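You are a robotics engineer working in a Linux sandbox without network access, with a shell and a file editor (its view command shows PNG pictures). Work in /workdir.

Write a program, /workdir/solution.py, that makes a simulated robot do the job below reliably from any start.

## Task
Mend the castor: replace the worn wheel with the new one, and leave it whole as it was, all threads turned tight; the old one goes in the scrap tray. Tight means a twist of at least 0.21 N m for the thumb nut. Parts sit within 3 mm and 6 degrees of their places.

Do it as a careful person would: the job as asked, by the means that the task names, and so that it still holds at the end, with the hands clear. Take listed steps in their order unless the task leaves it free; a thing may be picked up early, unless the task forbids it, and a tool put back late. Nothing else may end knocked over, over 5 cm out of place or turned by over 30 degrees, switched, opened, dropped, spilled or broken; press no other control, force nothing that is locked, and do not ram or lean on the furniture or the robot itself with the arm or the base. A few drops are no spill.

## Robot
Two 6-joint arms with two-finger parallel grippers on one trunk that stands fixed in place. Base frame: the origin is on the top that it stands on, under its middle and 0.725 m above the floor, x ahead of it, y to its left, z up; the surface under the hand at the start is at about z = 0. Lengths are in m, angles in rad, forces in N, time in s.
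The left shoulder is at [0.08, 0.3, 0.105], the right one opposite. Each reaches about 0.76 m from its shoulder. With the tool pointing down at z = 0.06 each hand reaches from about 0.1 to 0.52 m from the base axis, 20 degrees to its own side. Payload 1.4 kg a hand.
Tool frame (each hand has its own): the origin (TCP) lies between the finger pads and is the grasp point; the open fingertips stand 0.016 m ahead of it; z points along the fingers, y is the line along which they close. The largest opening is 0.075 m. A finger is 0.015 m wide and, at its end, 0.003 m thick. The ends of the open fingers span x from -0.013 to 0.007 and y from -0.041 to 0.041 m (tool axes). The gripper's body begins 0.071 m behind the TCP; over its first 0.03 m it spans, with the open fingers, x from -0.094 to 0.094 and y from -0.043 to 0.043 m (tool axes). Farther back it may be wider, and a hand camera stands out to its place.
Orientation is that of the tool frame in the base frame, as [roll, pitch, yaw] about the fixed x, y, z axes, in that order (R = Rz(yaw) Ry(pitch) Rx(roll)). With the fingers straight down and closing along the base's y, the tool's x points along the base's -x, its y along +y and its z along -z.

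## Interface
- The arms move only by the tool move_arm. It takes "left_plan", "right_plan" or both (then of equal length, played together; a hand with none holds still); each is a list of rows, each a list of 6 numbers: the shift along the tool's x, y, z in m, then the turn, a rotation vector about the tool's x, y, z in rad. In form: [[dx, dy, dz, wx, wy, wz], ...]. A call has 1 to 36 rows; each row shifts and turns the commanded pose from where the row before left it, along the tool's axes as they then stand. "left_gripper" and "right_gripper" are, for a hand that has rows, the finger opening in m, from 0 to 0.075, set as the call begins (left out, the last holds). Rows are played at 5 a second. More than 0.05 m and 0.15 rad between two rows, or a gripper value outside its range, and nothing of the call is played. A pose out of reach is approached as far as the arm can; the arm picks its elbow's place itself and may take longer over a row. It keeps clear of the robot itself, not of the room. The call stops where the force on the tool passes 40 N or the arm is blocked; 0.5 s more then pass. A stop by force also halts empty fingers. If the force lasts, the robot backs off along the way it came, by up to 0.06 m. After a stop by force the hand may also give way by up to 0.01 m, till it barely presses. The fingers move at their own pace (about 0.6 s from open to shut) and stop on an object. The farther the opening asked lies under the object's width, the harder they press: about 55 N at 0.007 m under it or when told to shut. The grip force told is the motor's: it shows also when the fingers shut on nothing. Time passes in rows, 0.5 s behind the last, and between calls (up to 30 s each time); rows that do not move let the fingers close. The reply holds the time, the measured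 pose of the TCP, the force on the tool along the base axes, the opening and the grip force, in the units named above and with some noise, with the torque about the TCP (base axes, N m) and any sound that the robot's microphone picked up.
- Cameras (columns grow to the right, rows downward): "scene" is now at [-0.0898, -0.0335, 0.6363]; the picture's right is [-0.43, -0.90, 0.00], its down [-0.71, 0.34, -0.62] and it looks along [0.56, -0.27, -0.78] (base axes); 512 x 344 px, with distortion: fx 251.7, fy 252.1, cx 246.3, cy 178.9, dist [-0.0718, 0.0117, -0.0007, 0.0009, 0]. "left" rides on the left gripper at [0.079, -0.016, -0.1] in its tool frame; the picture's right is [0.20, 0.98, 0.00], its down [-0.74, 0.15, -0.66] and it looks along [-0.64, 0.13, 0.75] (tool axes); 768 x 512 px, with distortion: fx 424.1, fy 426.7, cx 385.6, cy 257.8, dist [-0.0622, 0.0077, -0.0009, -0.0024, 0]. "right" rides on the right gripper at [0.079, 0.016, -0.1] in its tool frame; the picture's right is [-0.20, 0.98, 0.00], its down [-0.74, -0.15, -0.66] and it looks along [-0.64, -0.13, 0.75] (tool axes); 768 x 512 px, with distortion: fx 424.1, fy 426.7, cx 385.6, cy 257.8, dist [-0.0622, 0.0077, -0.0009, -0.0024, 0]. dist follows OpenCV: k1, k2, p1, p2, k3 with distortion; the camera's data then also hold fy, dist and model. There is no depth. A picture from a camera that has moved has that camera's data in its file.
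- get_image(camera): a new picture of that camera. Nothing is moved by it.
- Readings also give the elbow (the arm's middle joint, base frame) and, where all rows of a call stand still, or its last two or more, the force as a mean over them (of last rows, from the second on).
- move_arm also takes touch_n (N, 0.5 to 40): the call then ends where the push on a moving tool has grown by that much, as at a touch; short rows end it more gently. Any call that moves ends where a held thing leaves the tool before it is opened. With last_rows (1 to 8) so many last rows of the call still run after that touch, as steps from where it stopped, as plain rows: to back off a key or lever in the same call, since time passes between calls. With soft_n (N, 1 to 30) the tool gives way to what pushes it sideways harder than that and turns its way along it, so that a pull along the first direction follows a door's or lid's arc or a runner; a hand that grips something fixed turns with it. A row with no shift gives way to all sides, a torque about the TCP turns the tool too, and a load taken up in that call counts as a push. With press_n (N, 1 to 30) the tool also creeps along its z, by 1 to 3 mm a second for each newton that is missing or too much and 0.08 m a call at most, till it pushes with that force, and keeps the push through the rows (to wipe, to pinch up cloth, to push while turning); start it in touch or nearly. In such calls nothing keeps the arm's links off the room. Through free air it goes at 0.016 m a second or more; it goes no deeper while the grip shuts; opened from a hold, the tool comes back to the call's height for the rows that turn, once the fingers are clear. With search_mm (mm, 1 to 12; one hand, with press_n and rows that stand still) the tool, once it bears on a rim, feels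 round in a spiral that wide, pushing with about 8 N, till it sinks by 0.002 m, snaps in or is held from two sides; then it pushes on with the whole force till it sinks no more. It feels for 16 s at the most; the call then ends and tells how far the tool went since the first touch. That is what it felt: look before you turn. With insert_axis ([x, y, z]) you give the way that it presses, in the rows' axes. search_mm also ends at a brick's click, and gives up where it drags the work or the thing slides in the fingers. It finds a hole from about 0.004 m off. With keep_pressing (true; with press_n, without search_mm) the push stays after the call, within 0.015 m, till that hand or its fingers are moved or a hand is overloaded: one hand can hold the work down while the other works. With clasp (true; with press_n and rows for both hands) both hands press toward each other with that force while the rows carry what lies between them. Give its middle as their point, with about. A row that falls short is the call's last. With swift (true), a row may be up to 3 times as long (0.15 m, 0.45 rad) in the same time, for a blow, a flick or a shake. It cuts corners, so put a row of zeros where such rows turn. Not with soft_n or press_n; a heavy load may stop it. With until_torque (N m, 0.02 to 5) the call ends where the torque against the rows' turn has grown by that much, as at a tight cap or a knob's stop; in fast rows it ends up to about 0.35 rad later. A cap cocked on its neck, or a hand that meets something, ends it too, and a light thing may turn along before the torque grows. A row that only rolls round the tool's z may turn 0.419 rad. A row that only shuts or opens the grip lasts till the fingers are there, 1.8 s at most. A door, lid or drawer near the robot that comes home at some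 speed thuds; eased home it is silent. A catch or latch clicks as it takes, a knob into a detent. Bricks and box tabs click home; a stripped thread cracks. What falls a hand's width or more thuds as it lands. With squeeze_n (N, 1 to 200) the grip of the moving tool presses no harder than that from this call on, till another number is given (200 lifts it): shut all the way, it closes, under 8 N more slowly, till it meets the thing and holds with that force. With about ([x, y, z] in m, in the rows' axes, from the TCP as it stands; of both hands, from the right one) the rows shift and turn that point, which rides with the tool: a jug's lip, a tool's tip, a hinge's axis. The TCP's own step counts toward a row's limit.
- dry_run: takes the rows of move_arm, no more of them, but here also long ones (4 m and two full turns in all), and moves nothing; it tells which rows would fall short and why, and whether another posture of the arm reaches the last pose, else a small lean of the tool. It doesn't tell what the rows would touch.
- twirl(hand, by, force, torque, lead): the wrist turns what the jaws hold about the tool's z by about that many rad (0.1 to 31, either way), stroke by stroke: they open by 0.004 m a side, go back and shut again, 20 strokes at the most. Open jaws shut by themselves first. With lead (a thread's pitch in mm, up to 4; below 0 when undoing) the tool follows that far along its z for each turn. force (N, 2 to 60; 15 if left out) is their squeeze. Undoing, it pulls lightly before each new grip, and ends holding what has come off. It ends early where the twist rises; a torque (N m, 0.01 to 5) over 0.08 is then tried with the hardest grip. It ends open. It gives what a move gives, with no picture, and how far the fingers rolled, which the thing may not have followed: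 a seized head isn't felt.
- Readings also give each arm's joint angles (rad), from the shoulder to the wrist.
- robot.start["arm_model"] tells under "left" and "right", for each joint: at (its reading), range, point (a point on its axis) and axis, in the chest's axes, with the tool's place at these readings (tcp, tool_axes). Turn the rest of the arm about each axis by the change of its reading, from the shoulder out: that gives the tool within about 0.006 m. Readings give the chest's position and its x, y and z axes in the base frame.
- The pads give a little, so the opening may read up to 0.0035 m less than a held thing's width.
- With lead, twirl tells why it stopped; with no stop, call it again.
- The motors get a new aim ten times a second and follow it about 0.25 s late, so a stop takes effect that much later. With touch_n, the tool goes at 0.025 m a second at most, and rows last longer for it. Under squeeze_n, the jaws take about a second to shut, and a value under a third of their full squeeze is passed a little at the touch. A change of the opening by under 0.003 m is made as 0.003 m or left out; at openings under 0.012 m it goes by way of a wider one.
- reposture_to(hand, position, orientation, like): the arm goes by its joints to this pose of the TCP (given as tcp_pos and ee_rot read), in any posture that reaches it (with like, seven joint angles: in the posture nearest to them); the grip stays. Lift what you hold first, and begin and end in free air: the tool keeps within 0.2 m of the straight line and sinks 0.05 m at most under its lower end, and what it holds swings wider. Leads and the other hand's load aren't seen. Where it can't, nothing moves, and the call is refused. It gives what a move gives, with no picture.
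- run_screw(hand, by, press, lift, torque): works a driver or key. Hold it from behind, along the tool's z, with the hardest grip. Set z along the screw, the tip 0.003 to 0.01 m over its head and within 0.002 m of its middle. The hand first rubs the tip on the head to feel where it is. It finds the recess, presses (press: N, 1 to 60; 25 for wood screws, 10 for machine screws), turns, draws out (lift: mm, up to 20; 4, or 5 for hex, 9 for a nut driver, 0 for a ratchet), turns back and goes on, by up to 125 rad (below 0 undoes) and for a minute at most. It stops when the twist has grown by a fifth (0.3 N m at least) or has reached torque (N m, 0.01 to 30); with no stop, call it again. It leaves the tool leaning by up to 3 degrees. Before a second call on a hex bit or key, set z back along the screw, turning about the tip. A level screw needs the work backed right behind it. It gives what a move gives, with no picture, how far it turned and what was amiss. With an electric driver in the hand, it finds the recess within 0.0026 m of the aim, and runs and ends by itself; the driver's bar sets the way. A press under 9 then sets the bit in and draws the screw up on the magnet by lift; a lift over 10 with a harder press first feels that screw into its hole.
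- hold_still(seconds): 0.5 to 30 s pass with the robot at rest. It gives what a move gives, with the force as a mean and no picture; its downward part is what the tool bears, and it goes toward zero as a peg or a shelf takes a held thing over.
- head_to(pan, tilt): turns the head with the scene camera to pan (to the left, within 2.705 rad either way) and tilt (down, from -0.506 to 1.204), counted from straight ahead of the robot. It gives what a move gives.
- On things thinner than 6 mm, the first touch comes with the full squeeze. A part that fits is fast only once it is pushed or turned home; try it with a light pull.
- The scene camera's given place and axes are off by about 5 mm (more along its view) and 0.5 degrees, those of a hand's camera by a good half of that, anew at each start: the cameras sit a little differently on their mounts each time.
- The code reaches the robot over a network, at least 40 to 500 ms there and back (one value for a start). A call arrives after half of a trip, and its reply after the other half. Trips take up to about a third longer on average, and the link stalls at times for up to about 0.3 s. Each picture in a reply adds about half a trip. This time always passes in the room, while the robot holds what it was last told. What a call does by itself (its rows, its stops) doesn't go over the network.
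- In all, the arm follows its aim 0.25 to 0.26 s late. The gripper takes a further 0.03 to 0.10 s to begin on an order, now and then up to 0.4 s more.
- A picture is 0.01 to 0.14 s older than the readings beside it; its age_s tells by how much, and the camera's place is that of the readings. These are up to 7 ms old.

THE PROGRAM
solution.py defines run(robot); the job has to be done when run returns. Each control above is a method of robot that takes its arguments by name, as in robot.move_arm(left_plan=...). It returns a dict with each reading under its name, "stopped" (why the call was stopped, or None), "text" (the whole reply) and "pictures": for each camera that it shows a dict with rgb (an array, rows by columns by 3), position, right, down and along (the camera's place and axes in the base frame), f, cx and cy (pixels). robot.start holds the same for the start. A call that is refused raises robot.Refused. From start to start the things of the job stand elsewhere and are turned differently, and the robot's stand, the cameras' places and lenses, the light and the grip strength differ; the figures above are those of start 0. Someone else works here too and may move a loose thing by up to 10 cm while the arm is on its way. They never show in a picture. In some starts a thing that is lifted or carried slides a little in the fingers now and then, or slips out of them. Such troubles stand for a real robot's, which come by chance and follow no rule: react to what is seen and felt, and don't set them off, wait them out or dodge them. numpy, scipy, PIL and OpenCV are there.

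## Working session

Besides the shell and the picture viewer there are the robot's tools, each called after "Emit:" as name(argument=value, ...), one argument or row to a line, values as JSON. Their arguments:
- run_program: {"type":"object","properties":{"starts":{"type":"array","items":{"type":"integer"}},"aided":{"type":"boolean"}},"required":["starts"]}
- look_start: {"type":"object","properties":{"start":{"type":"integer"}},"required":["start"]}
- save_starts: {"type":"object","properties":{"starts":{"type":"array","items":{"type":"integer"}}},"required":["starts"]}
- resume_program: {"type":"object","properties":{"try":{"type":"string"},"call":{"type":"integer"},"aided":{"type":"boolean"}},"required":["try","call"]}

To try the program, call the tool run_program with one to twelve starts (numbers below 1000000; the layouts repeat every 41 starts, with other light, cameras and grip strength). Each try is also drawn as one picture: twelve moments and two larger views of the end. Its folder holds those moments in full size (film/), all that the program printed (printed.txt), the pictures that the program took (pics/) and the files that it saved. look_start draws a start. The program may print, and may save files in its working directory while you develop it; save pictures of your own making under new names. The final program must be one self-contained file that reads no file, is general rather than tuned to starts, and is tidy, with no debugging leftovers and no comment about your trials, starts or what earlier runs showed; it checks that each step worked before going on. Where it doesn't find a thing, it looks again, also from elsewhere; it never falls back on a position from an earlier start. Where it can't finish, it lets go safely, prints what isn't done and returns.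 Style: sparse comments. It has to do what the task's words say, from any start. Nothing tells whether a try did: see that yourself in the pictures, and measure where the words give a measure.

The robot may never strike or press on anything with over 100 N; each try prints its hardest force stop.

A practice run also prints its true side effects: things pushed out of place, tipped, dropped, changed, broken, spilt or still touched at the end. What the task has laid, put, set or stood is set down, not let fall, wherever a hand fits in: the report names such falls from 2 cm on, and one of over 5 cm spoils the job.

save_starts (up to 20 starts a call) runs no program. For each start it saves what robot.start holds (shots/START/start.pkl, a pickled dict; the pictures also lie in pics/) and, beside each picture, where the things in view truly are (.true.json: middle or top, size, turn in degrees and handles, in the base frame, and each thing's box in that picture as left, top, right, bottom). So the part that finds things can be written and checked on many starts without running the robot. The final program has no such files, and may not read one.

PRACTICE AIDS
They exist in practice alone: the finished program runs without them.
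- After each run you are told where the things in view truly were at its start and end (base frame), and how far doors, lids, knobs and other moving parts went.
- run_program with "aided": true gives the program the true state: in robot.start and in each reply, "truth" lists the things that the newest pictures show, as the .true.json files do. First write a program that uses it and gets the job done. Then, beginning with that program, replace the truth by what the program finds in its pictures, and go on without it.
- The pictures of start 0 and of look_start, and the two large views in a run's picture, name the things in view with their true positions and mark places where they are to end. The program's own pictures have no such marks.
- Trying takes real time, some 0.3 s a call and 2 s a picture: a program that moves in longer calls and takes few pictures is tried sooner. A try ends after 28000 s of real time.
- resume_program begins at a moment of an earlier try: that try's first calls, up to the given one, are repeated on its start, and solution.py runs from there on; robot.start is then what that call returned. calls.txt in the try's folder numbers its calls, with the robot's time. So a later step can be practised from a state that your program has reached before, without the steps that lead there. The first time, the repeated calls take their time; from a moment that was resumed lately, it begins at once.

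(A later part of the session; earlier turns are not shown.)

```bash
cd /workdir && cat sol/d.py
```

```text
# ---------------------------------------------------------------- seeing

class View:
    """A picture with the transform from the base frame to its camera, and what blocks the sight."""

    def __init__(self, pic, T, screens):
        self.pic, self.T, self.screens = pic, T, screens


class Bench:
    """What is known about the things and the hands, kept up to date by looking."""

    def __init__(self, robot):
        self.robot, self.now = robot, robot.start
        self.arms = self.left, self.right = Arm(self, 'left'), Arm(self, 'right')
        self.fork, self.castor = fork_shape(), None
        nut = bush_shape(4.15, (14.8, 4, 14), (9, 0, 4))
        self.cap = Cap('cap', cap_shape(), 9, 15, 18, (0, 0, 119), 1.5, 25)
        self.axle_nut = SmallPart('axle nut', nut, 15, 14, 29.5, (0, 0, 104), 3.5, 28)
        self.rear_nut = SmallPart('rear nut', nut, 15, 14, 29.5, (0, -88, 104), 3.5, 28)
        self.plate = Plate('side plate', plate_shape(), 62, 10, 34, (0, -44, 94), 1.5, 40, range(0, 180, 12))
        self.spacer = SmallPart('spacer', bush_shape(6.35, (11, 0, 12.1)), 11, 12, 22, (0, 0, 81), 2, 25)
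        self.spacer.steepest = 90
        self.worn, self.new = Wheel('worn wheel'), Wheel('new wheel')
        self.new.seated = False
        self.tray = Tray('scrap tray', tray_shape(), 100, 28, range(0, 90, 10))
        self.parts = [self.cap, self.axle_nut, self.rear_nut, self.plate, self.spacer, self.worn, self.new]

    def assembly(self, without=None):
        shape = Shape()
        shape.add(self.fork, np.zeros(3))
        for part in self.parts:
            if part.seated and part is not without:
                shape.add(part.shape, part.seat + Z * part.proud)
        return shape

    def lying(self, without=None):
        return [t for t in [self.tray, *self.parts] if t.pose is not None and t is not without]

    def obstacles(self, without=None):
        return [(self.assembly(without), self.castor)] + [(t.shape, t.pose) for t in self.lying(without)]

    def on_board(self, point):
        """How far this place lies inside the board's edge."""
        x, y, _ = apply(inv(self.castor), point).T
        return np.minimum(0.115 - abs(x - 0.02), 0.46 - abs(y))

    def ground(self, point):
        return np.array([point[0], point[1], BOARD if self.on_board(point) > 0 else 0])

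    def picture(self, camera):
        return Picture(self.robot.get_image(camera=camera)['pictures'][camera])

    def measure_mount(self, arm, pic):
        """Find the hand camera's place on the hand by the outline of the open fingers."""
        shape, told = finger_outline(0.075), inv(pic.pose) @ arm.reading()
        starts = slide(pic, shape, told, [], np.zeros(3), 50, scales=(0.92, 0.96, 1, 1.04, 1.08))
        slack = [0.004] * 3 + [0.003] * 3
        fit = max((refine(pic, shape, S, [], np.zeros(3), slack, told) for _, S in starts),
                  key=lambda f: f.hits)
        arm.mount = fit.pose
        return fit.score > 0.5

    def measure_castor(self, pic):
        """Find the castor in a scene picture, starting from what is yellow like its cap."""
        r, g, b = cv2.GaussianBlur(pic.rgb.astype(np.float32), (0, 0), 1).transpose(2, 0, 1)
        yellow = (np.minimum(0.8 * r, g) - b) / (r + g + 60)
        yellow -= cv2.GaussianBlur(yellow, (0, 0), 5)
        rows, columns = np.nonzero(yellow == cv2.dilate(yellow, np.ones((9, 9))))
        shape, centre, spots, starts = self.assembly(), np.array([0, -0.04, 0.08]), [], []
        for k in np.argsort(-yellow[rows, columns])[:60]:
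            ray = pic.pose[:3, :3] @ pic.ray((columns[k], rows[k]))
            point = pic.pose[:3, 3] + ray * (0.127 - pic.pose[2, 3]) / min(ray[2], -0.01)
            if 0.1 < point[0] < 0.45 and abs(point[1]) < 0.4:
                spots.append(point * [1, 1, 0])
        for point in spots[:4]:
            for heading in np.arange(0, 360, 8) * DEG:
                T = inv(pic.pose) @ standing(point, heading)
                starts += slide(pic, shape, T, [], centre, 6)[:1]
        slack, axes = [0.01, 0.01, 0.002, 0.005, 0.005, 0.1], pic.pose[:3, :3].T
        fits = [refine(pic, shape, S, [], centre, slack, axes=axes, widest=2.5)
                for _, S in sorted(starts, key=lambda s: -s[0])[:4]]
        fit = max(fits, key=lambda f: f.hits, default=None)
        if fit:
            turned = (fit.pose @ twist(np.r_[0, 0, 0, 0, 0, a * DEG], centre) for a in np.arange(-7, 7.1, 0.7))
            fit = max((refine(pic, shape, S, [], centre, slack, axes=axes, widest=4) for S in turned),
                      key=lambda f: f.hits)
        if fit and fit.score > 0.45:
            T = pic.pose @ fit.pose
            self.castor = standing(apply(T, Z * 0.08) * [1, 1, 0], bearing(T[:3, 1]))
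            return View(pic, fit.pose @ inv(self.castor), [])

    def look(self, arm, without=None):
        """Take a hand picture; measure the held part, and the hand's place by the castor."""
        pic, hand = self.picture(arm.name), hand_shape(arm.sense('finger_gap'))
        screens = [(hand, arm.mount, 0.0015)]
        if arm.load:
            self.measure_load(arm, pic, [(hand, arm.mount, 0.0006)])
            screens.append((arm.load.shape, arm.mount @ arm.load.offset, 0.002))
        self.measure_hand(arm, pic, screens, self.assembly(without))
        return View(pic, arm.mount @ inv(arm.at()), screens)

    def measure_load(self, arm, pic, screens):
        """Measure the held part. It stays near where it was gripped, unless it is clearly elsewhere.

        A small part shows no depth: it is taken to move sideways while it stands, along its axis once lifted."""
        part = arm.load
        up, middle = unit(part.gripped[:3, 2] * [1, 0, 1]), apply(part.gripped, part.middle) * [1, 0, 1]
        squared = np.array([-Y, np.cross(Y, up), up]).T
        T = arm.mount @ pose(squared, middle - squared @ part.middle)
        axes, slack = T[:3, :3], np.array([0.0004, 0.0004, 0.0004, 0.03, 0.01, 0.01])
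        fit = refine(pic, part.shape, T, screens, part.middle, slack, widest=2.5)
        if part.radius > 0.03:
            counts, freedom = (14, 12, 12), (15, 15, 6)
        else:
            counts, freedom = ((8, 12, 4), (1, 15, 6)) if part.lifted else ((8, 1, 4), (15, 1, 6))
        spans = [FIXED, *zip((0.001, 0.001, 0.0012 / part.radius), counts), FIXED, FIXED]
        slack[1:4] *= freedom
        for start in scan(pic, part.shape, T, screens, part.middle, axes, spans):
            other = refine(pic, part.shape, start, screens, part.middle, slack, T, axes, 2.5)
            if other.hits > 1.15 * fit.hits + 3:
                fit = other
                part.gripped = inv(arm.mount) @ fit.pose
        part.offset = inv(arm.mount) @ fit.pose
        part.fit = fit  # DEV

    def measure_hand(self, arm, pic, screens, shape):
        T, centre, fits = arm.mount @ inv(arm.at()) @ self.castor, (0, -0.04, 0.08), []
        if arm.seen_at is not None:
            slack = [0.004] * 3 + [0.015] * 3
            fits.append(refine(pic, shape, T, screens, centre, slack))
            if fits[0].score < 0.7:
                starts = slide(pic, shape, T, screens, centre, 24, np.arange(-2, 3) * DEG)
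                others = [refine(pic, shape, S, screens, centre, slack, T) for _, S in starts]
                fits += [f for f in others if f.score > 0.68 and f.hits > 1.15 * fits[0].hits]
        if not fits or fits[-1].score < 0.55 and len(visible(pic, shape, T, screens)) > 300:
            reach = 50 if fits else 110
            starts = slide(pic, shape, T, screens, centre, reach, np.arange(-8, 9, 2) * DEG, (0.93, 1, 1.07))
            fits += [refine(pic, shape, S, screens, centre, [0.01] * 3 + [0.1] * 3) for _, S in starts]
        fit = arm.fit = max(fits, key=lambda f: f.hits, default=Fit(T, None))
        if fit.score > 0.5 and fit.hits > 40:
            camera = self.castor @ inv(fit.pose)
            seen = camera @ arm.mount
            G = np.kron(np.eye(2), camera[:3, :3])
            G[:3, 3:] = np.cross(np.eye(3), seen[:3, 3] - apply(self.castor, centre)) @ camera[:3, :3]
            doubt = 4 + (250 / fit.hits) ** 2
            arm.learn(seen, doubt * G @ fit.cov @ G.T + np.diag([5e-5] * 3 + [5e-4] * 3) ** 2)

    def screens(self, view, thing):
        return view.screens + [(shape, view.T @ T, 0.001) for shape, T in self.obstacles(thing)]

    def best_fit(self, view, thing, starts, widths=(6,)):
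        """The best fit from these pairs of start and prior, if it is good enough."""
        screens = self.screens(view, thing)

        def fitted(start, prior, widest):
            return prior, refine(view.pic, thing.shape, start, screens, thing.middle, thing.slack(prior),
                                 view.T @ prior, view.T[:3, :3], widest)

        fits = [fitted(view.T @ start, prior, w) for (start, prior), w in product(starts, widths)]
        for prior, fit in sorted(fits, key=lambda f: -f[1].merit)[:1]:
            sight = unit(apply(fit.pose, thing.middle))
            fits += [fitted(moved(fit.pose, sight * d), prior, 2.5) for d in (-0.007, -0.003, 0, 0.003, 0.007)]
        good = [f for _, f in fits if f.hits > 0.2 * thing.shape.seen(f.pose)[2].sum()
                and thing.rating(view.pic, f) > min(0.45, thing.likely)]
        return max(good, key=lambda f: f.merit, default=None)

    def vacant(self, thing, point):
        """Whether a thing may be here: short of the leaflet, and not where another part is known to be."""
        others = [apply(self.castor, p.seat) if p.seated else apply(p.pose, p.middle) for p in self.parts
                  if p not in (thing, self.plate) and (p.seated or p.pose is not None)]
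        return apply(inv(self.castor), point)[0] < 0.19 and all(apart(point, p) > 0.014 for p in others)

    def match(self, view, thing, guesses, reach):
        screens, eye, starts = self.screens(view, thing), inv(view.T)[:3, 3], []
        for guess in guesses:
            middle = apply(guess, thing.middle)
            for merit, S in slide(view.pic, thing.shape, view.T @ guess, screens, thing.middle, reach,
                                  sides=thing.sides):
                ray = apply(inv(view.T) @ S, thing.middle) - eye
                level = eye + ray * (middle[2] - eye[2]) / ray[2]
                starts.append((merit, level, moved(guess, eye + ray - middle), moved(guess, level - middle)))
        starts = (s[2:] for s in sorted(starts, key=lambda s: -s[0]) if self.vacant(thing, s[1]))
        return self.best_fit(view, thing, list(islice(starts, 8 + len(guesses) // 50)))

    def locate(self, view, thing):
        """Measure a lying thing at or near the place where it is expected. Gives the rating, or 0."""
        T = view.T @ thing.pose
        step = 4 * np.linalg.norm(T[:3, 3]) / view.pic.f[0]
        spans = [(step, 12), (step, 12), (0.003, 2), FIXED, FIXED, (0.03, 2 * (len(thing.turns) > 1))]
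        around = scan(view.pic, thing.shape, T, self.screens(view, thing), thing.middle, view.T[:3, :3], spans)
        fit, *others = (self.best_fit(view, thing, [(inv(view.T) @ S, thing.pose) for S in starts], (2.5, 6))
                        for starts in ([T], around))
        if isinstance(thing, SmallPart):
            foot = thing.foot(thing.pose)
            others += [self.match(view, thing, [moved(S, foot) for S in stances], 40)
                       for stances, _ in thing.stances()[:3 if thing.askew(thing.pose) else 2]]
        for other in filter(None, others):
            if not fit or other.merit > 1.2 * fit.merit and other.score > fit.score - 0.03:
                fit = other
        rating = thing.rating(view.pic, fit) if fit else 0
        if rating < thing.likely:
            return 0
        thing.pose = thing.settled(inv(view.T) @ fit.pose)
        thing.fit = fit  # DEV
        return rating

    def spots(self, view, thing, step, height):
        """Places all over the view where a thing could lie: on the table, or at this height on another."""
        eye, obstacles = inv(view.T), self.obstacles(thing)
        for uv in product(*(np.arange(step / 2, size, step) for size in view.pic.size)):
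            ray = eye[:3, :3] @ view.pic.ray(uv)
            point = eye[:3, 3] + ray * (height + thing.middle[2] - eye[2, 3]) / min(ray[2], -0.01)
            x, y, _ = apply(inv(self.castor), point)
            if -0.3 < x < 0.2 and abs(y) < 0.6 and apart(point, eye[:3, 3]) < 3 * eye[2, 3]:
                if not height:
                    yield self.ground(point)
                elif any(shape.holds(T, [point - thing.middle], 0.018) for shape, T in obstacles):
                    yield point - thing.middle

    def search(self, view, thing):
        """Look for a thing all over this view. Gives the best fit's rating, or 0."""
        step, rating = 32 if isinstance(thing, Wheel) and view.pic.size[0] < 600 else 80, 0
        for stances, heights in thing.stances():
            spots = [spot for height in heights for spot in self.spots(view, thing, step, height)]
            fit = self.match(view, thing, [moved(S, p) for p in spots for S in stances], step // 2 + 6)
            if fit and thing.rating(view.pic, fit) > rating:
                thing.pose, rating = thing.settled(inv(view.T) @ fit.pose), thing.rating(view.pic, fit)
                thing.fit = fit  # DEV
            if rating > 0.7:
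                break
        return rating
```

```bash
cd /workdir && sed -n 1,400p sol/e.py
```

```text
# ---------------------------------------------------------------- the job

HIGH = 0.148
SWING = 105
CLIMB = 0.00125 * 2 * SWING / 360
THREAD = 0.0072
TIGHT = 0.45
YAWS = 0, 30, -30, 60, -60, 72, -72, 90, -90
LEANS = -34 * DEG, 39 * DEG


def left_over(offset):
    """The roll that a part keeps when the hand leans as far as it may to set it upright."""
    needed = np.arctan2(offset[2, 1], -offset[2, 2])
    return np.clip(needed, *LEANS) - needed


class Job(Bench):
    def __init__(self, robot):
        super().__init__(robot)
        self.nuts = self.rear_nut, self.axle_nut
        self.busy = None
        self.blocked, self.failed = [], []
        self.steps = [(self.remove, p) for p in (self.cap, self.axle_nut, self.rear_nut, self.plate, self.spacer)]
        self.steps += [(self.scrap, self.worn)] + [(self.gather, p) for p in (self.spacer, *self.nuts, self.cap)]
        self.steps += [(self.install, p) for p in (self.new, self.spacer, self.plate, *self.nuts, self.cap)]
        self.steps += [(self.check, self.worn)]

    # ---- moving about

    def raised(self, arm, T):
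        """This pose, high enough for the hand and its load to pass over the castor."""
        hang = 0.016
        if arm.load:
            hang = arm.load.tips + 0.016 + 0.15 * arm.load.radius
        return arm.leaning(moved(T, Z * max(0, HIGH + hang - T[2, 3])))

    def travel(self, arm, goal, gap=None):
        if self.busy not in (None, arm):
            self.rest(self.busy)
        self.busy, arm.descent, here = arm, [], arm.at()
        if apart(here[:3, 3], goal[:3, 3]) > 0.025 or np.linalg.norm(log((inv(here) @ goal)[:3, :3])) > 0.6:
            top = self.raised(arm, here)
            if top[2, 3] > here[2, 3] + 0.004:
                low = moved(here, Z * min(0.03, top[2, 3] - here[2, 3]))
                arm.must(arm.go(arm.leaning(low), top, step=0.025))
            if here[:3, 2] @ goal[:3, 2] < np.cos(45 * DEG):
                arm.must(arm.go(arm.overlook(top[:3, 3], 0.01)))
            arm.must(arm.go(self.raised(arm, goal), gap=gap))
        arm.must(arm.go(goal, step=0.02, gap=gap))

    def rest(self, arm):
        shoulder = arm.pivots[0]
        self.busy = arm
        self.travel(arm, arm.overlook(shoulder * [1, 1.15, 0] + 0.16 * X, 0.17))
        self.busy = None

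    def clear(self, arm, T, gap, margin, without=None):
        """Whether hand and wrist keep off the robot, the leaflet, the board's edge and all things."""
        hand, wrist = hand_points(gap), apply(T, [(-0.043, 0, -z) for z in (0.12, 0.16, 0.2, 0.24)])
        points, as_read = apply(T, hand), apply(arm.forward(arm.solve(T))[0], hand)
        lowest = points[points[:, 2] < 0.007]
        return (apart(points, 0).min() > 0.064 + np.clip(margin, -0.003, 0.007)
                and all(apart(wrist, a.pivots[0]).min() > 0.17 for a in self.arms if a is not arm)
                and not self.assembly().holds(self.castor, wrist, 0.05)
                and all(apart(as_read, a.pivots[0]).min() > 0.076 + 2 * np.clip(margin, -0.003, 0.007)
                        for a in self.arms)
                and (apply(inv(self.castor), points) @ [1, 0, -0.36]).max() < (0.145 if margin > 0.002 else 0.18)
                and (self.on_board(apply(T, PADS)) > 0 or (self.on_board(lowest) < -margin).all())
                and not any(shape.holds(place, points, margin) for shape, place in self.obstacles(without)))

    # ---- finding

    def survey(self):
        for arm in self.arms:
            pic = Picture(self.robot.start['pictures'][arm.name])
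            for _ in range(3):
                if self.measure_mount(arm, pic):
                    break
                self.rest(arm)
                pic = self.picture(arm.name)
            else:
                raise Trouble(f'the {arm.name} camera does not show the fingers')
        for arm in self.arms:
            self.rest(arm)
        for pan, down in ((0, 1.0), (-0.4, 1.0), (0.4, 1.0), (0, 0.7)):
            self.now = self.robot.head_to(pan=pan, tilt=down)
            view = self.measure_castor(self.picture('scene'))
            if view:
                break
        else:
            raise Trouble('the castor was not found')
        self.search(view, self.new)
        self.search(view, self.tray)
        for arm, thing in ((self.left, self.new), (self.right, self.tray)):
            hidden = arm.at()[:3, 3]
            self.calibrate(arm)
            self.find(thing, hidden)

    def calibrate(self, arm):
        target = apply(self.castor, (0, -0.03, 0.08))
        target -= 0.03 * unit((target - arm.pivots[0]) * [1, 1, 0])
        good = 0
        for yaw, distance in ((0, 0.14), (-50, 0.12), (50, 0.12), (0, 0.11), (-25, 0.15), (25, 0.15)):
            self.travel(arm, arm.overlook(target, distance if good else max(distance, 0.14), yaw * DEG))
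            self.look(arm)
            good += arm.fit.score > 0.5
            if good == 3:
                return
        raise Trouble(f'the {arm.name} camera does not show the castor')

    def inspect(self, point, yaw=0):
        """A view of this place on the table, from the nearer hand."""
        arm = next((a for a in self.arms if a.load), None)
        arm = arm or min(self.arms, key=lambda a: apart(a.pivots[0], point))
        out = (point - arm.pivots[0]) * [1, 1, 0]
        target = arm.pivots[0] * [1, 1, 0] + unit(out) * np.clip(np.linalg.norm(out) - 0.03, 0.16, 0.45)
        self.travel(arm, self.raised(arm, arm.overlook(target, 0.18, yaw * DEG)))
        return self.look(arm)

    def seek(self, thing, hint=None):
        """Look for a thing where it was last seen, then all over the bench. Tells whether it was found."""
        if thing.pose is not None or hint is None:
            hint = (self.castor if thing.pose is None else thing.pose)[:3, 3]
        rows = (0.04, 0, 7), (-0.13, 0, 7), (-0.08, 80, 4), (-0.08, -80, 4)
        views = [(apply(self.castor, (x, y, 0)), yaw) for x, yaw, n in rows for y in np.linspace(-0.42, 0.42, n)]
        views = [v for v in views if apart(v[0], 0) > 0.15]
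        views.sort(key=lambda v: apart(v[0], hint) + abs(v[1]) / 1e3)
        for place, yaw in [(hint, 0)] * (thing.pose is not None) + views:
            view = self.inspect(place, yaw)
            if thing.pose is not None and self.locate(view, thing) > thing.certain:
                return True
            if self.search(view, thing) > thing.likely:
                if self.locate(self.inspect(thing.pose[:3, 3], yaw), thing) > thing.certain:
                    return True
            thing.pose = None
        return False

    def find(self, thing, hint=None):
        if not self.seek(thing, hint):
            raise Lost(f'the {thing.name} was not found')

    def follow(self, arm, part):
        """Look at a lying part again. False if it had to be searched for."""
        view = self.look(arm)
        if self.locate(view, part):
            return True
        if self.search(view, part) < part.certain:
            self.find(part)
        return False

    # ---- planning

    def seat(self, part, z=None):
        """The part's pose on its stud."""
        return self.castor @ pose(p=[*part.seat[:2], part.seat[2] + part.proud if z is None else z])

    def untried(self, G):
        return not any(apart(G[:3, 3], F[:3, 3]) < 0.012 and np.abs(G - F).max() < 0.12 for F in self.failed)

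    def serves(self, arm, part, P, offset, rise, margin, spare=0.03):
        """Whether the hand fits around the part at P and can lift it from there."""
        G = P @ inv(offset)
        return (self.untried(G) and arm.reaches(G, moved(G, Z * rise), margin=spare)
                and self.clear(arm, G, part.gap, margin, part))

    def facing(self, arm, part, P, offset, rise, margin, spare=0.03, yaws=YAWS):
        """P, turned about its own axis as far as the part's symmetry lets it, to suit the hand. Else None."""
        ahead = arm.azimuth(P[:3, 3]) - bearing(P[:3, 1])
        turns = ahead + np.array(yaws) * DEG
        if part is self.plate:
            turns = sorted((0, np.pi), key=lambda turn: abs(wrap(turn - ahead)))
        poses = (P @ pose(rot(Z * turn)) for turn in turns)
        return next((Q for Q in poses if self.serves(arm, part, Q, offset, rise, margin, spare)), None)

    def on_stud(self, arm, part, offset, spare):
        rise = part.free + 0.004 - part.seat[2] - part.proud
        return self.facing(arm, part, self.seat(part), offset, rise, -0.004, spare, [0])

    def in_tray(self, arm, offset):
        return self.facing(arm, self.worn, pose(p=self.tray.pose[:3, 3] + Z * 0.004), offset, 0.04, 0)

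    def room(self, part, P, margin):
        """Whether the part can lie level and free at P."""
        points = apply(P, part.shape.edges[::4, :3])
        inside = self.on_board(points)
        return ((inside.min() > 0.012 or inside.max() < -0.02)
                and apart(points, self.tray.pose[:3, 3]).min() > self.tray.radius
                and all(apart(P[:3, 3], place) > 0.08 for place in self.blocked)
                and not any(shape.holds(place, points, margin) for shape, place in self.obstacles(part)))

    def elbow_room(self, point):
        """How far a place is from being too near the robot to work at."""
        return min(apart(point, 0) - 0.13, *(apart(point, a.pivots[0]) - 0.19 for a in self.arms))

    def parking(self, arm, part, offset, room=0):
        """A free place near the castor for a part that is held so, with room to right it. Else None."""
        spots = [self.ground(apply(self.castor, (x, y, 0))) for x in np.arange(-0.2, 0.1, 0.018)
                 for y in np.arange(-0.42, 0.43, 0.02)]
        spots = [p for p in spots if self.elbow_room(p) > room and apart(p, arm.pivots[0]) < 0.52]
        home, yaws, stance, grips = self.seat(part)[:3, 3], YAWS[:5], np.eye(4), [offset]
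        if part.lean is not None:
            yaws, stance = YAWS, part.resting(rot(X * left_over(offset)))
            grips += [part.hold_askew(stance, lean) for lean in LEANS]
        spots.sort(key=lambda p: apart(p, home) + 0.3 * apart(p, arm.pivots[0])
                   - 4 * min(self.elbow_room(p), 0.04 + 1.5 * part.radius))
        for spot in spots:
            for yaw in yaws:
                Q = standing(spot, arm.azimuth(spot) + yaw * DEG) @ stance
                if self.room(part, Q, 0.025) and all(self.serves(arm, part, Q, g, 0.04, 0.014) for g in grips):
                    return Q

    def plan(self, part):
        """The arm, grip and pose to take a part by: with the least lean that serves both ends of its way.

        Failing that, a lying part is taken in any way, to be put down and gripped anew. Else None."""
        start, crowded, part.lean = self.seat(part) if part.seated else part.pose, [], None
        if not part.seated and part.askew(start):
            return self.plan_righting(part)
        demands = [(True, 0.007, 0.14, 1.5 * part.radius), (True, 0.007, 0.14, 0), (True, 0.007, 0.04, 0),
                   (True, 0.002, 0.04, 0), (False, 0.007, 0, 0), (False, 0.002, 0, 0), (True, -0.002, 0.04, 0),
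                   (False, -0.002, 0, 0)]
        for direct, margin, spare, room in demands:
            for aside, lean in product([0] if direct else part.asides, np.arange(0, 25 if room else 40, 3) * DEG):
                for arm in sorted(self.arms, key=lambda a: apart(a.pivots[0], start[:3, 3])):
                    offset = part.hold(lean) @ pose(p=Y * aside)
                    on_stud = self.on_stud(arm, part, offset, spare)
                    end = self.in_tray(arm, offset) if part is self.worn else on_stud
                    if (arm, room) in crowded or direct and end is None:
                        continue
                    Q = on_stud if part.seated else self.facing(arm, part, start, offset, 0.035, margin)
                    if Q is None:
                        continue
                    to_park = not direct or part.seated and part is not self.worn
                    if to_park and self.parking(arm, part, offset, room) is None:
                        crowded.append((arm, room))
                    else:
                        return arm, offset, Q

    def plan_righting(self, part):
        """A grip on a part that lies askew, leaning against the way that it has to be turned."""
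        P, grips, crowded = part.pose, [], []
        for arm in self.arms:
            turns = np.array([0, np.pi]) - np.arctan2(P[2, 0], P[2, 1])
            if tilt(P) < 15 * DEG:
                turns = np.arange(12) * np.pi / 6
            for turn, lean in product(turns, np.linspace(*LEANS, 13)):
                Q = P @ pose(rot(Z * turn))
                yaw = wrap(bearing(Q[:3, 0]) + np.pi / 2 - arm.azimuth(Q[:3, 3]))
                cost = abs(left_over(part.hold_askew(Q, lean))) + 0.3 * abs(lean) + 0.03 * abs(yaw)
                grips.append((cost + 0.3 * apart(arm.pivots[0], Q[:3, 3]), arm, Q, lean))
        for margin, (_, arm, Q, lean) in product((0.005, 0, -0.002), sorted(grips, key=lambda g: g[0])):
            offset, part.lean = part.hold_askew(Q, lean), lean
            if crowded.count(arm) < 2 and self.serves(arm, part, Q, offset, 0.035, margin, 0.08):
                if self.parking(arm, part, offset) is not None:
                    return arm, offset, Q
                crowded.append(arm)

    def hindrance(self, part, point):
        """A measure of how much would be in the way of a grip at this place."""
        x, y, _ = apply(inv(self.castor), point)
        gaps = [np.hypot(x - 0.02, y - np.clip(y, -0.14, 0)) - 0.11, 0.12 - x, self.elbow_room(point) - 0.02,
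                3 * (abs(self.on_board(point)) - 0.02)]
        gaps += [apart(point, t.pose[:3, 3]) - t.radius - 0.04 for t in self.lying(part)]
        return np.exp(-np.array(gaps) / 0.04).sum()

    def ways_out(self, part):
        """Headings and lengths of the shifts that take a lying part to more open places, the best first."""
        middle, points = apply(part.pose, part.middle), apply(part.pose, part.shape.edges[::3, :3])
        obstacles, found = self.obstacles(part), []
        step_up = np.inf if self.on_board(middle) > 0 else max(0, self.on_board(points).max())
        for heading in np.arange(0, 360, 15) * DEG:
            for length in np.arange(0.01, 0.141, 0.01):
                way = rot(Z * heading) @ X * length
                if (self.on_board(points + way).max() > step_up + 0.002
                        or any(shape.holds(T, points + way, -0.002) for shape, T in obstacles)):
                    break
                found.append((self.hindrance(part, middle + way) / self.hindrance(part, middle), heading, length))
        return [f[1:] for f in sorted(found, key=lambda f: f[0] + 2 * f[2]) if f[0] < 0.85]

    def pushers(self, tip, heading):
        """Openings and poses of the hand that have a finger's end at this place, to push along the heading."""
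        leans = [np.zeros(3)] + [rot(Z * a * DEG) @ X * b * DEG for b in (14, 28, 42) for a in range(0, 360, 45)]
        for turn, lean, side in product((90, -90, 55, -55, 125, -125, 0, 180), leans, (0, 1, -1)):
            R = rot(lean) @ rot(Z * (heading + turn * DEG)) @ DOWN
            end = tip + Z * 0.006 * abs(R[2, 0])
            yield 0.075 if side else 0.006, pose(R, end - R @ (TIPS + side * 0.039 * Y))

    def passers(self, arms, gap, T, shifts, without=None):
        """The arms whose hand is free at T and at these shifts from there."""
        poses = [moved(T, shift) for shift in shifts]
        for S in poses:
            points = apply(S, hand_points(gap))
            if ((points[:, 2] < BOARD * (self.on_board(points) > -0.003) + 0.001).any()
                    or any(shape.holds(place, points, 0.001) for shape, place in self.obstacles(without))):
                return []
        return [a for a in arms if all(a.reaches(S) and self.clear(a, S, gap, 0.001, without) for S in poses)]

    def plan_shove(self, part):
        """An arm, opening, pose and shift by which one finger pushes a part to a more open place. Else None."""
        middle, points = apply(part.pose, part.middle), apply(part.pose, part.shape.edges[:, :3])
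        arms, starts = sorted(self.arms, key=lambda a: apart(a.pivots[0], middle)), {}
        for heading, length in self.ways_out(part):
            along = rot(Z * heading) @ X
            tip = middle - along * (((middle - points) @ along).max() + 0.011)
            tip = min((tip + np.cross(Z, along) * d for d in (-0.003, 0.003)), key=lambda p: self.hindrance(part, p))
            tip[2] = max(part.foot(part.pose)[2] + 0.004, BOARD * (self.on_board(tip) > -0.012) + 0.003)
            if tip[2] > points[:, 2].max() - 0.002:
                continue
            if heading not in starts:
                free = ((gap, T, self.passers(arms, gap, T, np.outer((0, 0.015, 0.03), Z)))
                        for gap, T in self.pushers(tip, heading) if self.untried(T))
                starts[heading] = list(islice((start for start in free if start[2]), 15))
            way = along * (length + 0.006)
            for gap, T, able in starts[heading]:
                for arm in self.passers(able, gap, T, np.outer((1, 0.75, 0.5, 0.25), way), part):
                    return arm, gap, T, way

    # ---- handling

    def alike(self, part, P, Q):
        """P, turned about its own axis as near to Q as the part's symmetry lets it."""
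        turn = bearing((inv(P) @ Q)[:3, 0])
        return P @ pose(rot(Z * (np.round(turn / np.pi) * np.pi if part is self.plate else turn)))

    def unmoved(self, part, Q):
        return apart(Q[:3, 3], part.pose[:3, 3]) < 0.012 and Q[:3, 2] @ part.pose[:3, 2] > np.cos(20 * DEG)

    def shove(self, part):
        """Push a lying part to a more open place. False if there is no way to."""
        planned = self.plan_shove(part)
        if planned is None:
            return False
        arm, gap, T, way = planned
        hover, middle = 2 * part.depth(part.pose) + 0.01, apply(part.pose, part.middle)
        self.travel(arm, arm.leaning(moved(T, Z * hover)), gap)
        self.locate(self.look(arm), part)
        shift = (apply(part.pose, part.middle) - middle) * [1, 1, 0]
        if np.linalg.norm(shift) < 0.012:
            self.failed.append(T)
            if arm.settle(moved(T, shift), 0.002):
                start = arm.at()
                arm.go(*(moved(start, way * share) for share in (0.33, 0.66, 1)), step=0.003, touch_n=18)
                pushed = (arm.at() - start)[:3, 3] @ unit(way) - 0.006
                part.pose = moved(part.pose, unit(way) * max(0, pushed))
                arm.go(moved(arm.at(), -0.004 * unit(way)))
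            self.lift(arm, hover)
        self.find(part)
        return True

    def pick(self, part):
        """Take hold of a part, on its stud or on the table."""
        self.failed = []
        if not part.seated and part.pose is None:
            self.find(part)
        for attempt in range(10):
            planned = self.plan(part)
            if not part.seated and (planned is None or attempt % 4 == 3) and self.shove(part):
                continue
            if planned is None:
                raise Trouble(f'no hand can get at the {part.name}')
            arm, offset, Q = planned
            self.travel(arm, arm.leaning(moved(Q @ inv(offset), Z * part.hover(Q))), part.gap)
            for rise in (0.006, 0) if part.seated else (0.006, 0, None):
                if part.seated:
                    self.look(arm)
                elif self.follow(arm, part) and self.unmoved(part, Q):
                    Q = self.alike(part, part.pose, Q)
                    offset = offset if part.lean is None else part.hold_askew(Q, part.lean)
                else:
                    break
                if rise is not None and not arm.settle(moved(Q @ inv(offset), Z * rise), 0.001 + rise / 4):
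                    self.failed.append(Q @ inv(offset))
                    break
            else:
                if not part.seated:
                    arm.grip(part, 6)
                if arm.grip(part, part.squeeze, -0.0002):
                    arm.load, part.pose, part.lifted, self.failed = part, None, False, []
                    part.offset = part.gripped = inv(arm.at()) @ Q
                    return arm
                arm.open(part.gap)
            if self.busy is arm:
                self.lift(arm, part.hover(Q))
        raise Trouble(f'the {part.name} could not be gripped')

    def lift(self, arm, height):
        start = arm.at()
        rises = np.linspace(0, height, int(abs(height) / 0.012) + 2)[1:]
        arm.go(*(arm.leaning(moved(start, Z * rise)) for rise in rises), step=0.005)

    def pull_off(self, arm):
        """Lift the held part off its stud. Tells whether it came off."""
        part = arm.load
        for _ in range(2):
            self.lift(arm, part.free + 0.012 - arm.holding()[2, 3])
            if arm.holding()[2, 3] > part.free + 0.003:
                part.proud = 0
                return True
        return False
```

```bash
cd /workdir && sed -n 400,760p sol/e.py
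```

```text
        return False

    def take(self, part):
        """Pick a part up, and off its stud if it is on it."""
        arm = self.pick(part)
        seated, part.seated = part.seated, False
        self.look(arm)
        part.lifted = True
        if not seated:
            self.lift(arm, 0.02)
        elif not self.pull_off(arm):
            raise Trouble(f'the {part.name} does not come off')
        return arm

    def lower(self, arm, P, low, step, steer=True):
        """Lower the held part along the upright through P. False if it bears before it is at low."""
        top = arm.holding()[2, 3]
        for z in np.linspace(top, low, max(1, round((top - low) / step)) + 1)[1:]:
            goal = arm.leaning(moved(P, Z * (z - P[2, 3])) @ inv(arm.load.offset))
            lag = (arm.aim - arm.reading())[:3, 3] + 0.3 * (arm.at() - goal)[:3, 3]
            stop = arm.go(moved(goal, steer * np.clip(lag, -0.005, 0.005) * [1, 1, 0]), step=0.004)
            arm.descent.append(((arm.at() - goal)[2, 3], arm.sense('wrist_force')[2]))
            behind, push = arm.descent[-1] - np.median(arm.descent, axis=0)
            if TRACE: print('     z %.1f' % (z * 1e3), rel(self, arm.holding()[:3, 3]), arm.sense('wrist_force'), mm((arm.aim - arm.reading())[:3, 3]))
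            if stop or behind > 0.006 or behind > 0.002 and push > 7:
                return False
        return True

    def let_go(self, arm):
        part = arm.load
        arm.go(moved(arm.at(), -0.0005 * Z))
        arm.open(part.gap)
        self.lift(arm, part.hover(arm.at() @ part.offset))

    def set_down(self, arm, Q, hover=0.018):
        part = arm.load
        if Q is None:
            raise Trouble(f'there is no room to put the {part.name} down')
        self.blocked.append(Q[:3, 3])
        self.travel(arm, arm.leaning(moved(Q, Z * hover) @ inv(part.offset)))
        self.look(arm)
        self.lower(arm, Q, Q[2, 3] - 0.016, 0.0025)
        if arm.holding()[2, 3] > Q[2, 3] + 0.009:
            raise Trouble(f'the {part.name} came down on something')
        self.blocked.pop()
        part.pose = moved(Q, (arm.holding() - Q)[:3, 3] * [1, 1, 0])
        self.let_go(arm)
        self.follow(arm, part)

    def park(self, arm):
        self.set_down(arm, self.parking(arm, arm.load, arm.load.offset))

    def sidle(self, arm, P):
        """Look at the castor with the held wheel beside the axle, where it does not hide it."""
        out = (P[:3, 3] - arm.pivots[0]) * [1, 1, 0]
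        beside = twist(np.r_[0, 0, 0, Z * 0.1 / np.linalg.norm(out)], arm.pivots[0]) @ moved(P, -0.04 * unit(out))
        arm.allow_for_sag()
        for z in (HIGH, 0.105):
            self.travel(arm, arm.leaning(moved(beside, Z * (z - P[2, 3])) @ inv(arm.load.offset)))
            self.look(arm)

    def thread_on(self, arm, low):
        """Bring the held part over its stud and lower it till it bears at this height.

        Where it bears too early, it is lifted and tried at the likeliest spot that is left."""
        part = arm.load
        P = self.on_stud(arm, part, part.offset, -0.01)
        if P is None:
            raise Trouble(f'the {part.name} sits badly in the fingers')
        if isinstance(part, Wheel):
            self.sidle(arm, P)
        self.travel(arm, arm.leaning(moved(P, Z * (part.free + 0.015 - P[2, 3])) @ inv(part.offset)))
        self.look(arm)
        self.lower(arm, P, part.free + 0.004, 0.002)
        stages = [(part.free - 0.004, 0.0018, True), (part.entry + 0.005, 0.004, True),
                  (max(part.entry - 0.008, low - 0.002), 0.0018, True),
                  (low + 0.005, 0.006, False), (low - 0.012, 0.002, False)]
        spots = np.array([(x, y, 0) for x, y in product(np.linspace(-0.006, 0.006, 49), repeat=2)])
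        odds, drift = (1 + (apart(spots, 0) / 0.002) ** 2) ** -2, 0
        for attempt in range(14):
            if attempt % 5 == 0:
                self.look(arm)
            spot = spots[odds.argmax()]
            Q = moved(P, spot - drift)
            for z, step, steer in stages:
                if z < arm.holding()[2, 3] - 0.001 and not self.lower(arm, Q, z, step, steer):
                    break
            borne = arm.holding()[:3, 3] - P[:3, 3] * [1, 1, 0]
            if borne[2] < low + 0.003:
                return
            catch = 0.0025 if borne[2] > part.entry + 0.015 else 0.001
            odds = odds * (1 - 0.95 * np.exp(-(apart(spots, borne) / catch) ** 4))
            drift = np.clip(drift + 0.4 * (borne - spot) * [1, 1, 0], -0.0015, 0.0015)
            self.lift(arm, 0.012)
            self.lower(arm, moved(P, spots[odds.argmax()] - drift), borne[2] + 0.006, 0.002)
        raise Trouble(f'the {part.name} does not go on')

    def push_home(self, arm):
        """Press the held cap down on the axle till it snaps on."""
        P, rest = self.on_stud(arm, self.cap, self.cap.offset, -1), np.median(arm.descent, axis=0)[1]
        for z in np.arange(arm.holding()[2, 3] - 0.003, 0.085, -0.0015):
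            stop = arm.go(arm.leaning(moved(P, Z * (z - P[2, 3])) @ inv(self.cap.offset)))
            if TRACE: print('     push %.1f' % (z * 1e3), rel(self, arm.holding()[:3, 3]), arm.sense('wrist_force'))
            pressed = arm.sense('wrist_force')[2] > min(rest + (16 if arm.snapped else 30), 36)
            if stop or pressed or apart(arm.holding()[:3, 3], P[:3, 3]) > 0.004:
                break
        if not arm.snapped:
            raise Trouble('the cap did not snap on')

    def standing_proud(self, arm, part):
        """By how much a part stands over its seat. None if it is not seen on its stud."""
        view, fits = self.look(arm), []
        screens = self.screens(view, part)
        for z in np.arange(part.seat[2], part.free, 0.004):
            fits.append(refine(view.pic, part.shape, view.T @ self.seat(part, z), screens, part.middle,
                               [0.0005, 0.0005, 0.004, 0.01, 0.01, 0.01], axes=view.T[:3, :3], widest=4))
        fit = max(fits, key=lambda f: f.merit)
        part.fit = fit  # DEV
        if fit.score > 0.45:
            return (inv(view.T) @ fit.pose)[2, 3] - part.seat[2]

    def confirm(self, arm, part, proud, tolerance):
        seen = self.standing_proud(arm, part)
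        if seen is None or not -0.004 < seen - proud < tolerance:
            raise Trouble(f'the {part.name} is not in its place')

    # ---- threads

    def nut_grip(self, arm, nut, z, yaw):
        point = self.seat(nut, z)[:3, 3]
        return arm.leaning(standing(point, arm.azimuth(point) + yaw * DEG) @ inv(nut.hold(0)))

    def swing(self, arm, nut, end, pace, climb=0.0, **options):
        """Turn the hand about the nut's stud to this yaw, by pace a row, in degrees."""
        start = wrap(heading_of(arm.at()) - arm.azimuth(arm.at()[:3, 3])) / DEG
        z, shares = self.seat(nut)[2, 3], np.linspace(0, 1, int(abs(end - start) / pace) + 2)[1:]
        path = [self.nut_grip(arm, nut, z + climb * k, start + (end - start) * k) for k in shares]
        if pace > 8:
            return arm.go(*path, turn=0.44, swift=True, **options)
        return arm.go(*path, turn=0.149, **options)

    def straddle(self, nut):
        """Bring the nearer hand down around a nut."""
        P = self.seat(nut)
        arm = min(self.arms, key=lambda a: apart(a.pivots[0], P[:3, 3]))
        self.travel(arm, self.nut_grip(arm, nut, P[2, 3] + 0.025, 0), nut.gap)
        for rise in (0.006, 0):
            self.look(arm)
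            if not arm.settle(self.nut_grip(arm, nut, P[2, 3] + rise, 0), 0.001 + rise / 4):
                raise Trouble(f'the hand does not get down around the {nut.name}')
        return arm

    def regrip(self, arm, nut, yaw, squeeze):
        """Turn the open hand back and grip the nut; higher up, if the fingertips catch the plate."""
        for _ in range(3):
            arm.must(self.swing(arm, nut, yaw, 21))
            if arm.grip(nut, squeeze, 0.0003):
                return
            arm.open(nut.width + 0.012)
            nut.proud += 0.0015
        raise Trouble(f'the fingers missed the {nut.name}')

    def unscrew(self, nut):
        arm = self.straddle(nut)
        for stroke in range(20):
            self.regrip(arm, nut, -SWING, 45 if nut.proud < 2 * CLIMB else nut.squeeze)
            arm.must(self.swing(arm, nut, SWING, 15 if stroke else 8, CLIMB))
            nut.proud, free = min(nut.proud + CLIMB, THREAD), False
            if nut.proud >= THREAD:
                before = arm.at()[2, 3]
                arm.go(self.nut_grip(arm, nut, self.seat(nut)[2, 3] + 0.005, SWING), step=0.002)
                free = arm.at()[2, 3] - before > 0.0025
                if TRACE: state(arm, 'test %d %.1f' % (stroke, (arm.at()[2, 3] - before) * 1e3))
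                arm.go(self.nut_grip(arm, nut, self.seat(nut)[2, 3], SWING), step=0.002)
            arm.open(nut.width + 0.012)
            if free:
                self.swing(arm, nut, 0, 21)
                return
        raise Trouble(f'the {nut.name} does not come loose')

    def screw(self, nut):
        arm = self.straddle(nut)
        for stroke in range(20):
            self.regrip(arm, nut, SWING, nut.squeeze)
            press = 0.002 if stroke < 2 else 0
            nut.proud -= press
            snug = self.swing(arm, nut, -SWING, 8, -CLIMB, until_torque=0.2)
            nut.proud = max(0, nut.proud + press - CLIMB)
            arm.open(nut.width + 0.012)
            if snug and self.tighten(arm, nut):
                nut.proud = 0
                self.swing(arm, nut, 0, 21)
                self.lift(arm, 0.025)
                return self.confirm(arm, nut, 0, 0.0015)
        raise Trouble(f'the {nut.name} does not get tight')

    def tighten(self, arm, nut):
        self.regrip(arm, nut, 45, 50)
        stop = self.swing(arm, nut, -45, 2.6, until_torque=TIGHT)
        if TRACE: state(arm, 'tight yaw %.1f' % yaw(arm))
        arm.open(nut.width + 0.012)
        return bool(stop) and 'torque' in stop

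    # ---- the steps

    def remove(self, part):
        if part in self.nuts and part.seated:
            self.unscrew(part)
        if part.seated or part.pose is not None and part.foot(part.pose)[2] > 0.018:
            self.park(self.take(part))

    def gather(self, part):
        """Fetch a part that has fallen where the new wheel would cover it."""
        if part.pose is None:
            self.find(part)
        if apart(part.pose[:3, 3], self.castor[:3, 3]) < 0.08:
            self.park(self.take(part))

    def scrapped(self):
        P = self.worn.pose
        return P is not None and apart(P[:3, 3], self.tray.pose[:3, 3]) < 0.03 and tilt(P) < 7 * DEG

    def scrap(self, wheel):
        self.find(self.tray)
        if not self.scrapped():
            arm = self.take(wheel)
            self.set_down(arm, self.in_tray(arm, wheel.offset), 0.035)
        if not self.scrapped():
            raise Trouble('the worn wheel does not lie in the scrap tray')

    def check(self, wheel):
        self.find(wheel)
        self.scrap(wheel)

    def mount(self, arm):
        part = arm.load
        proud = THREAD if part in self.nuts else 0
        arm.snapped = False
        self.thread_on(arm, part.seat[2] + (0.002 if part is self.cap else proud))
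        if part is self.cap:
            self.push_home(arm)
        part.seated, part.proud = True, proud
        self.let_go(arm)
        self.confirm(arm, part, proud, 0.002)

    def take_upright(self, part):
        """Take a part; put it down and grip it anew till the grip serves for putting it on."""
        for _ in range(6):
            arm = self.take(part)
            square = part.lean is None and apart(apply(inv(part.offset), PADS), 0) < 0.02
            if square and self.on_stud(arm, part, part.offset, -0.01) is not None:
                return arm
            self.park(arm)
        raise Trouble(f'no good grip on the {part.name} was found')

    def install(self, part):
        if not part.seated or part is self.cap or part.proud > 0.002 + THREAD * (part in self.nuts):
            self.mount(self.take_upright(part))
        if part in self.nuts:
            self.screw(part)

    # ---- when something goes wrong

    def put_aside(self, arm):
        """Park the held part, or leave it on its stud if it sticks there."""
        part, P = arm.load, arm.holding()
        if apart(P[:3, 3], self.seat(part)[:3, 3]) < 0.008 and P[2, 3] < part.free and not self.pull_off(arm):
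            part.seated, part.proud = True, max(0, arm.holding()[2, 3] - part.seat[2])
            return self.let_go(arm)
        part.seated, part.proud = False, 0
        self.look(arm)
        if part is self.worn and not self.new.seated and self.on_stud(arm, part, part.offset, 0) is not None:
            self.mount(arm)
        else:
            self.park(arm)

    def recover(self, part):
        """Get back to an empty hand and a known place of the part."""
        arm = self.busy or self.right
        if arm.load and not arm.lost():
            try:
                return self.put_aside(arm)
            except Slipped as trouble:
                print(f'{trouble}.')
        if arm.load:
            part.pose = standing(self.ground(arm.holding()[:3, 3]), heading_of(arm.at()))
        arm.open(max(part.gap, arm.sense('finger_gap')))
        self.lift(arm, 0.03)
        point = self.seat(part, 0.11)[:3, 3]
        self.travel(arm, self.raised(arm, arm.overlook(point, 0.07)))
        part.seated = False
        proud = self.standing_proud(arm, part)
        if proud is not None and not self.taken_by_other(part):
            part.seated, part.proud, part.pose = True, max(0, proud), None
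        else:
            part.proud = 0
            self.seek(part)

    def taken_by_other(self, part):
        return any(p.seated and p is not part and (p.seat == part.seat).all() for p in self.parts)

    def persist(self, step, part):
        failures = 0
        while failures < 8:
            try:
                if failures:
                    self.recover(part)
                return step(part)
            except (Trouble, self.robot.Refused) as trouble:
                print(f'Trying again: {trouble}.')
                failures += 4 if isinstance(trouble, Lost) else 1
        raise Trouble(f'the {part.name} failed too often')

    def mend(self):
        self.survey()
        while self.steps:
            self.persist(*self.steps[0])
            del self.steps[0]

    def withdraw(self):
        for arm in self.arms:
            try:
                if arm.load and not arm.lost():
                    self.put_aside(arm)
                elif self.busy is arm:
                    arm.open(0.075)
                self.rest(arm)
            except (Trouble, self.robot.Refused) as trouble:
                print(f'The {arm.name} arm stays where it is: {trouble}.')


def run(robot):
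    job = Job(robot)
    try:
        job.mend()
        print('The castor has its new wheel, and the worn one is in the scrap tray.')
    except (Trouble, robot.Refused) as trouble:
        left = ', '.join(f'{step.__name__} the {part.name}' for step, part in job.steps)
        print(f'Stopped: {trouble}. Not done: {left}.')
    job.withdraw()
```

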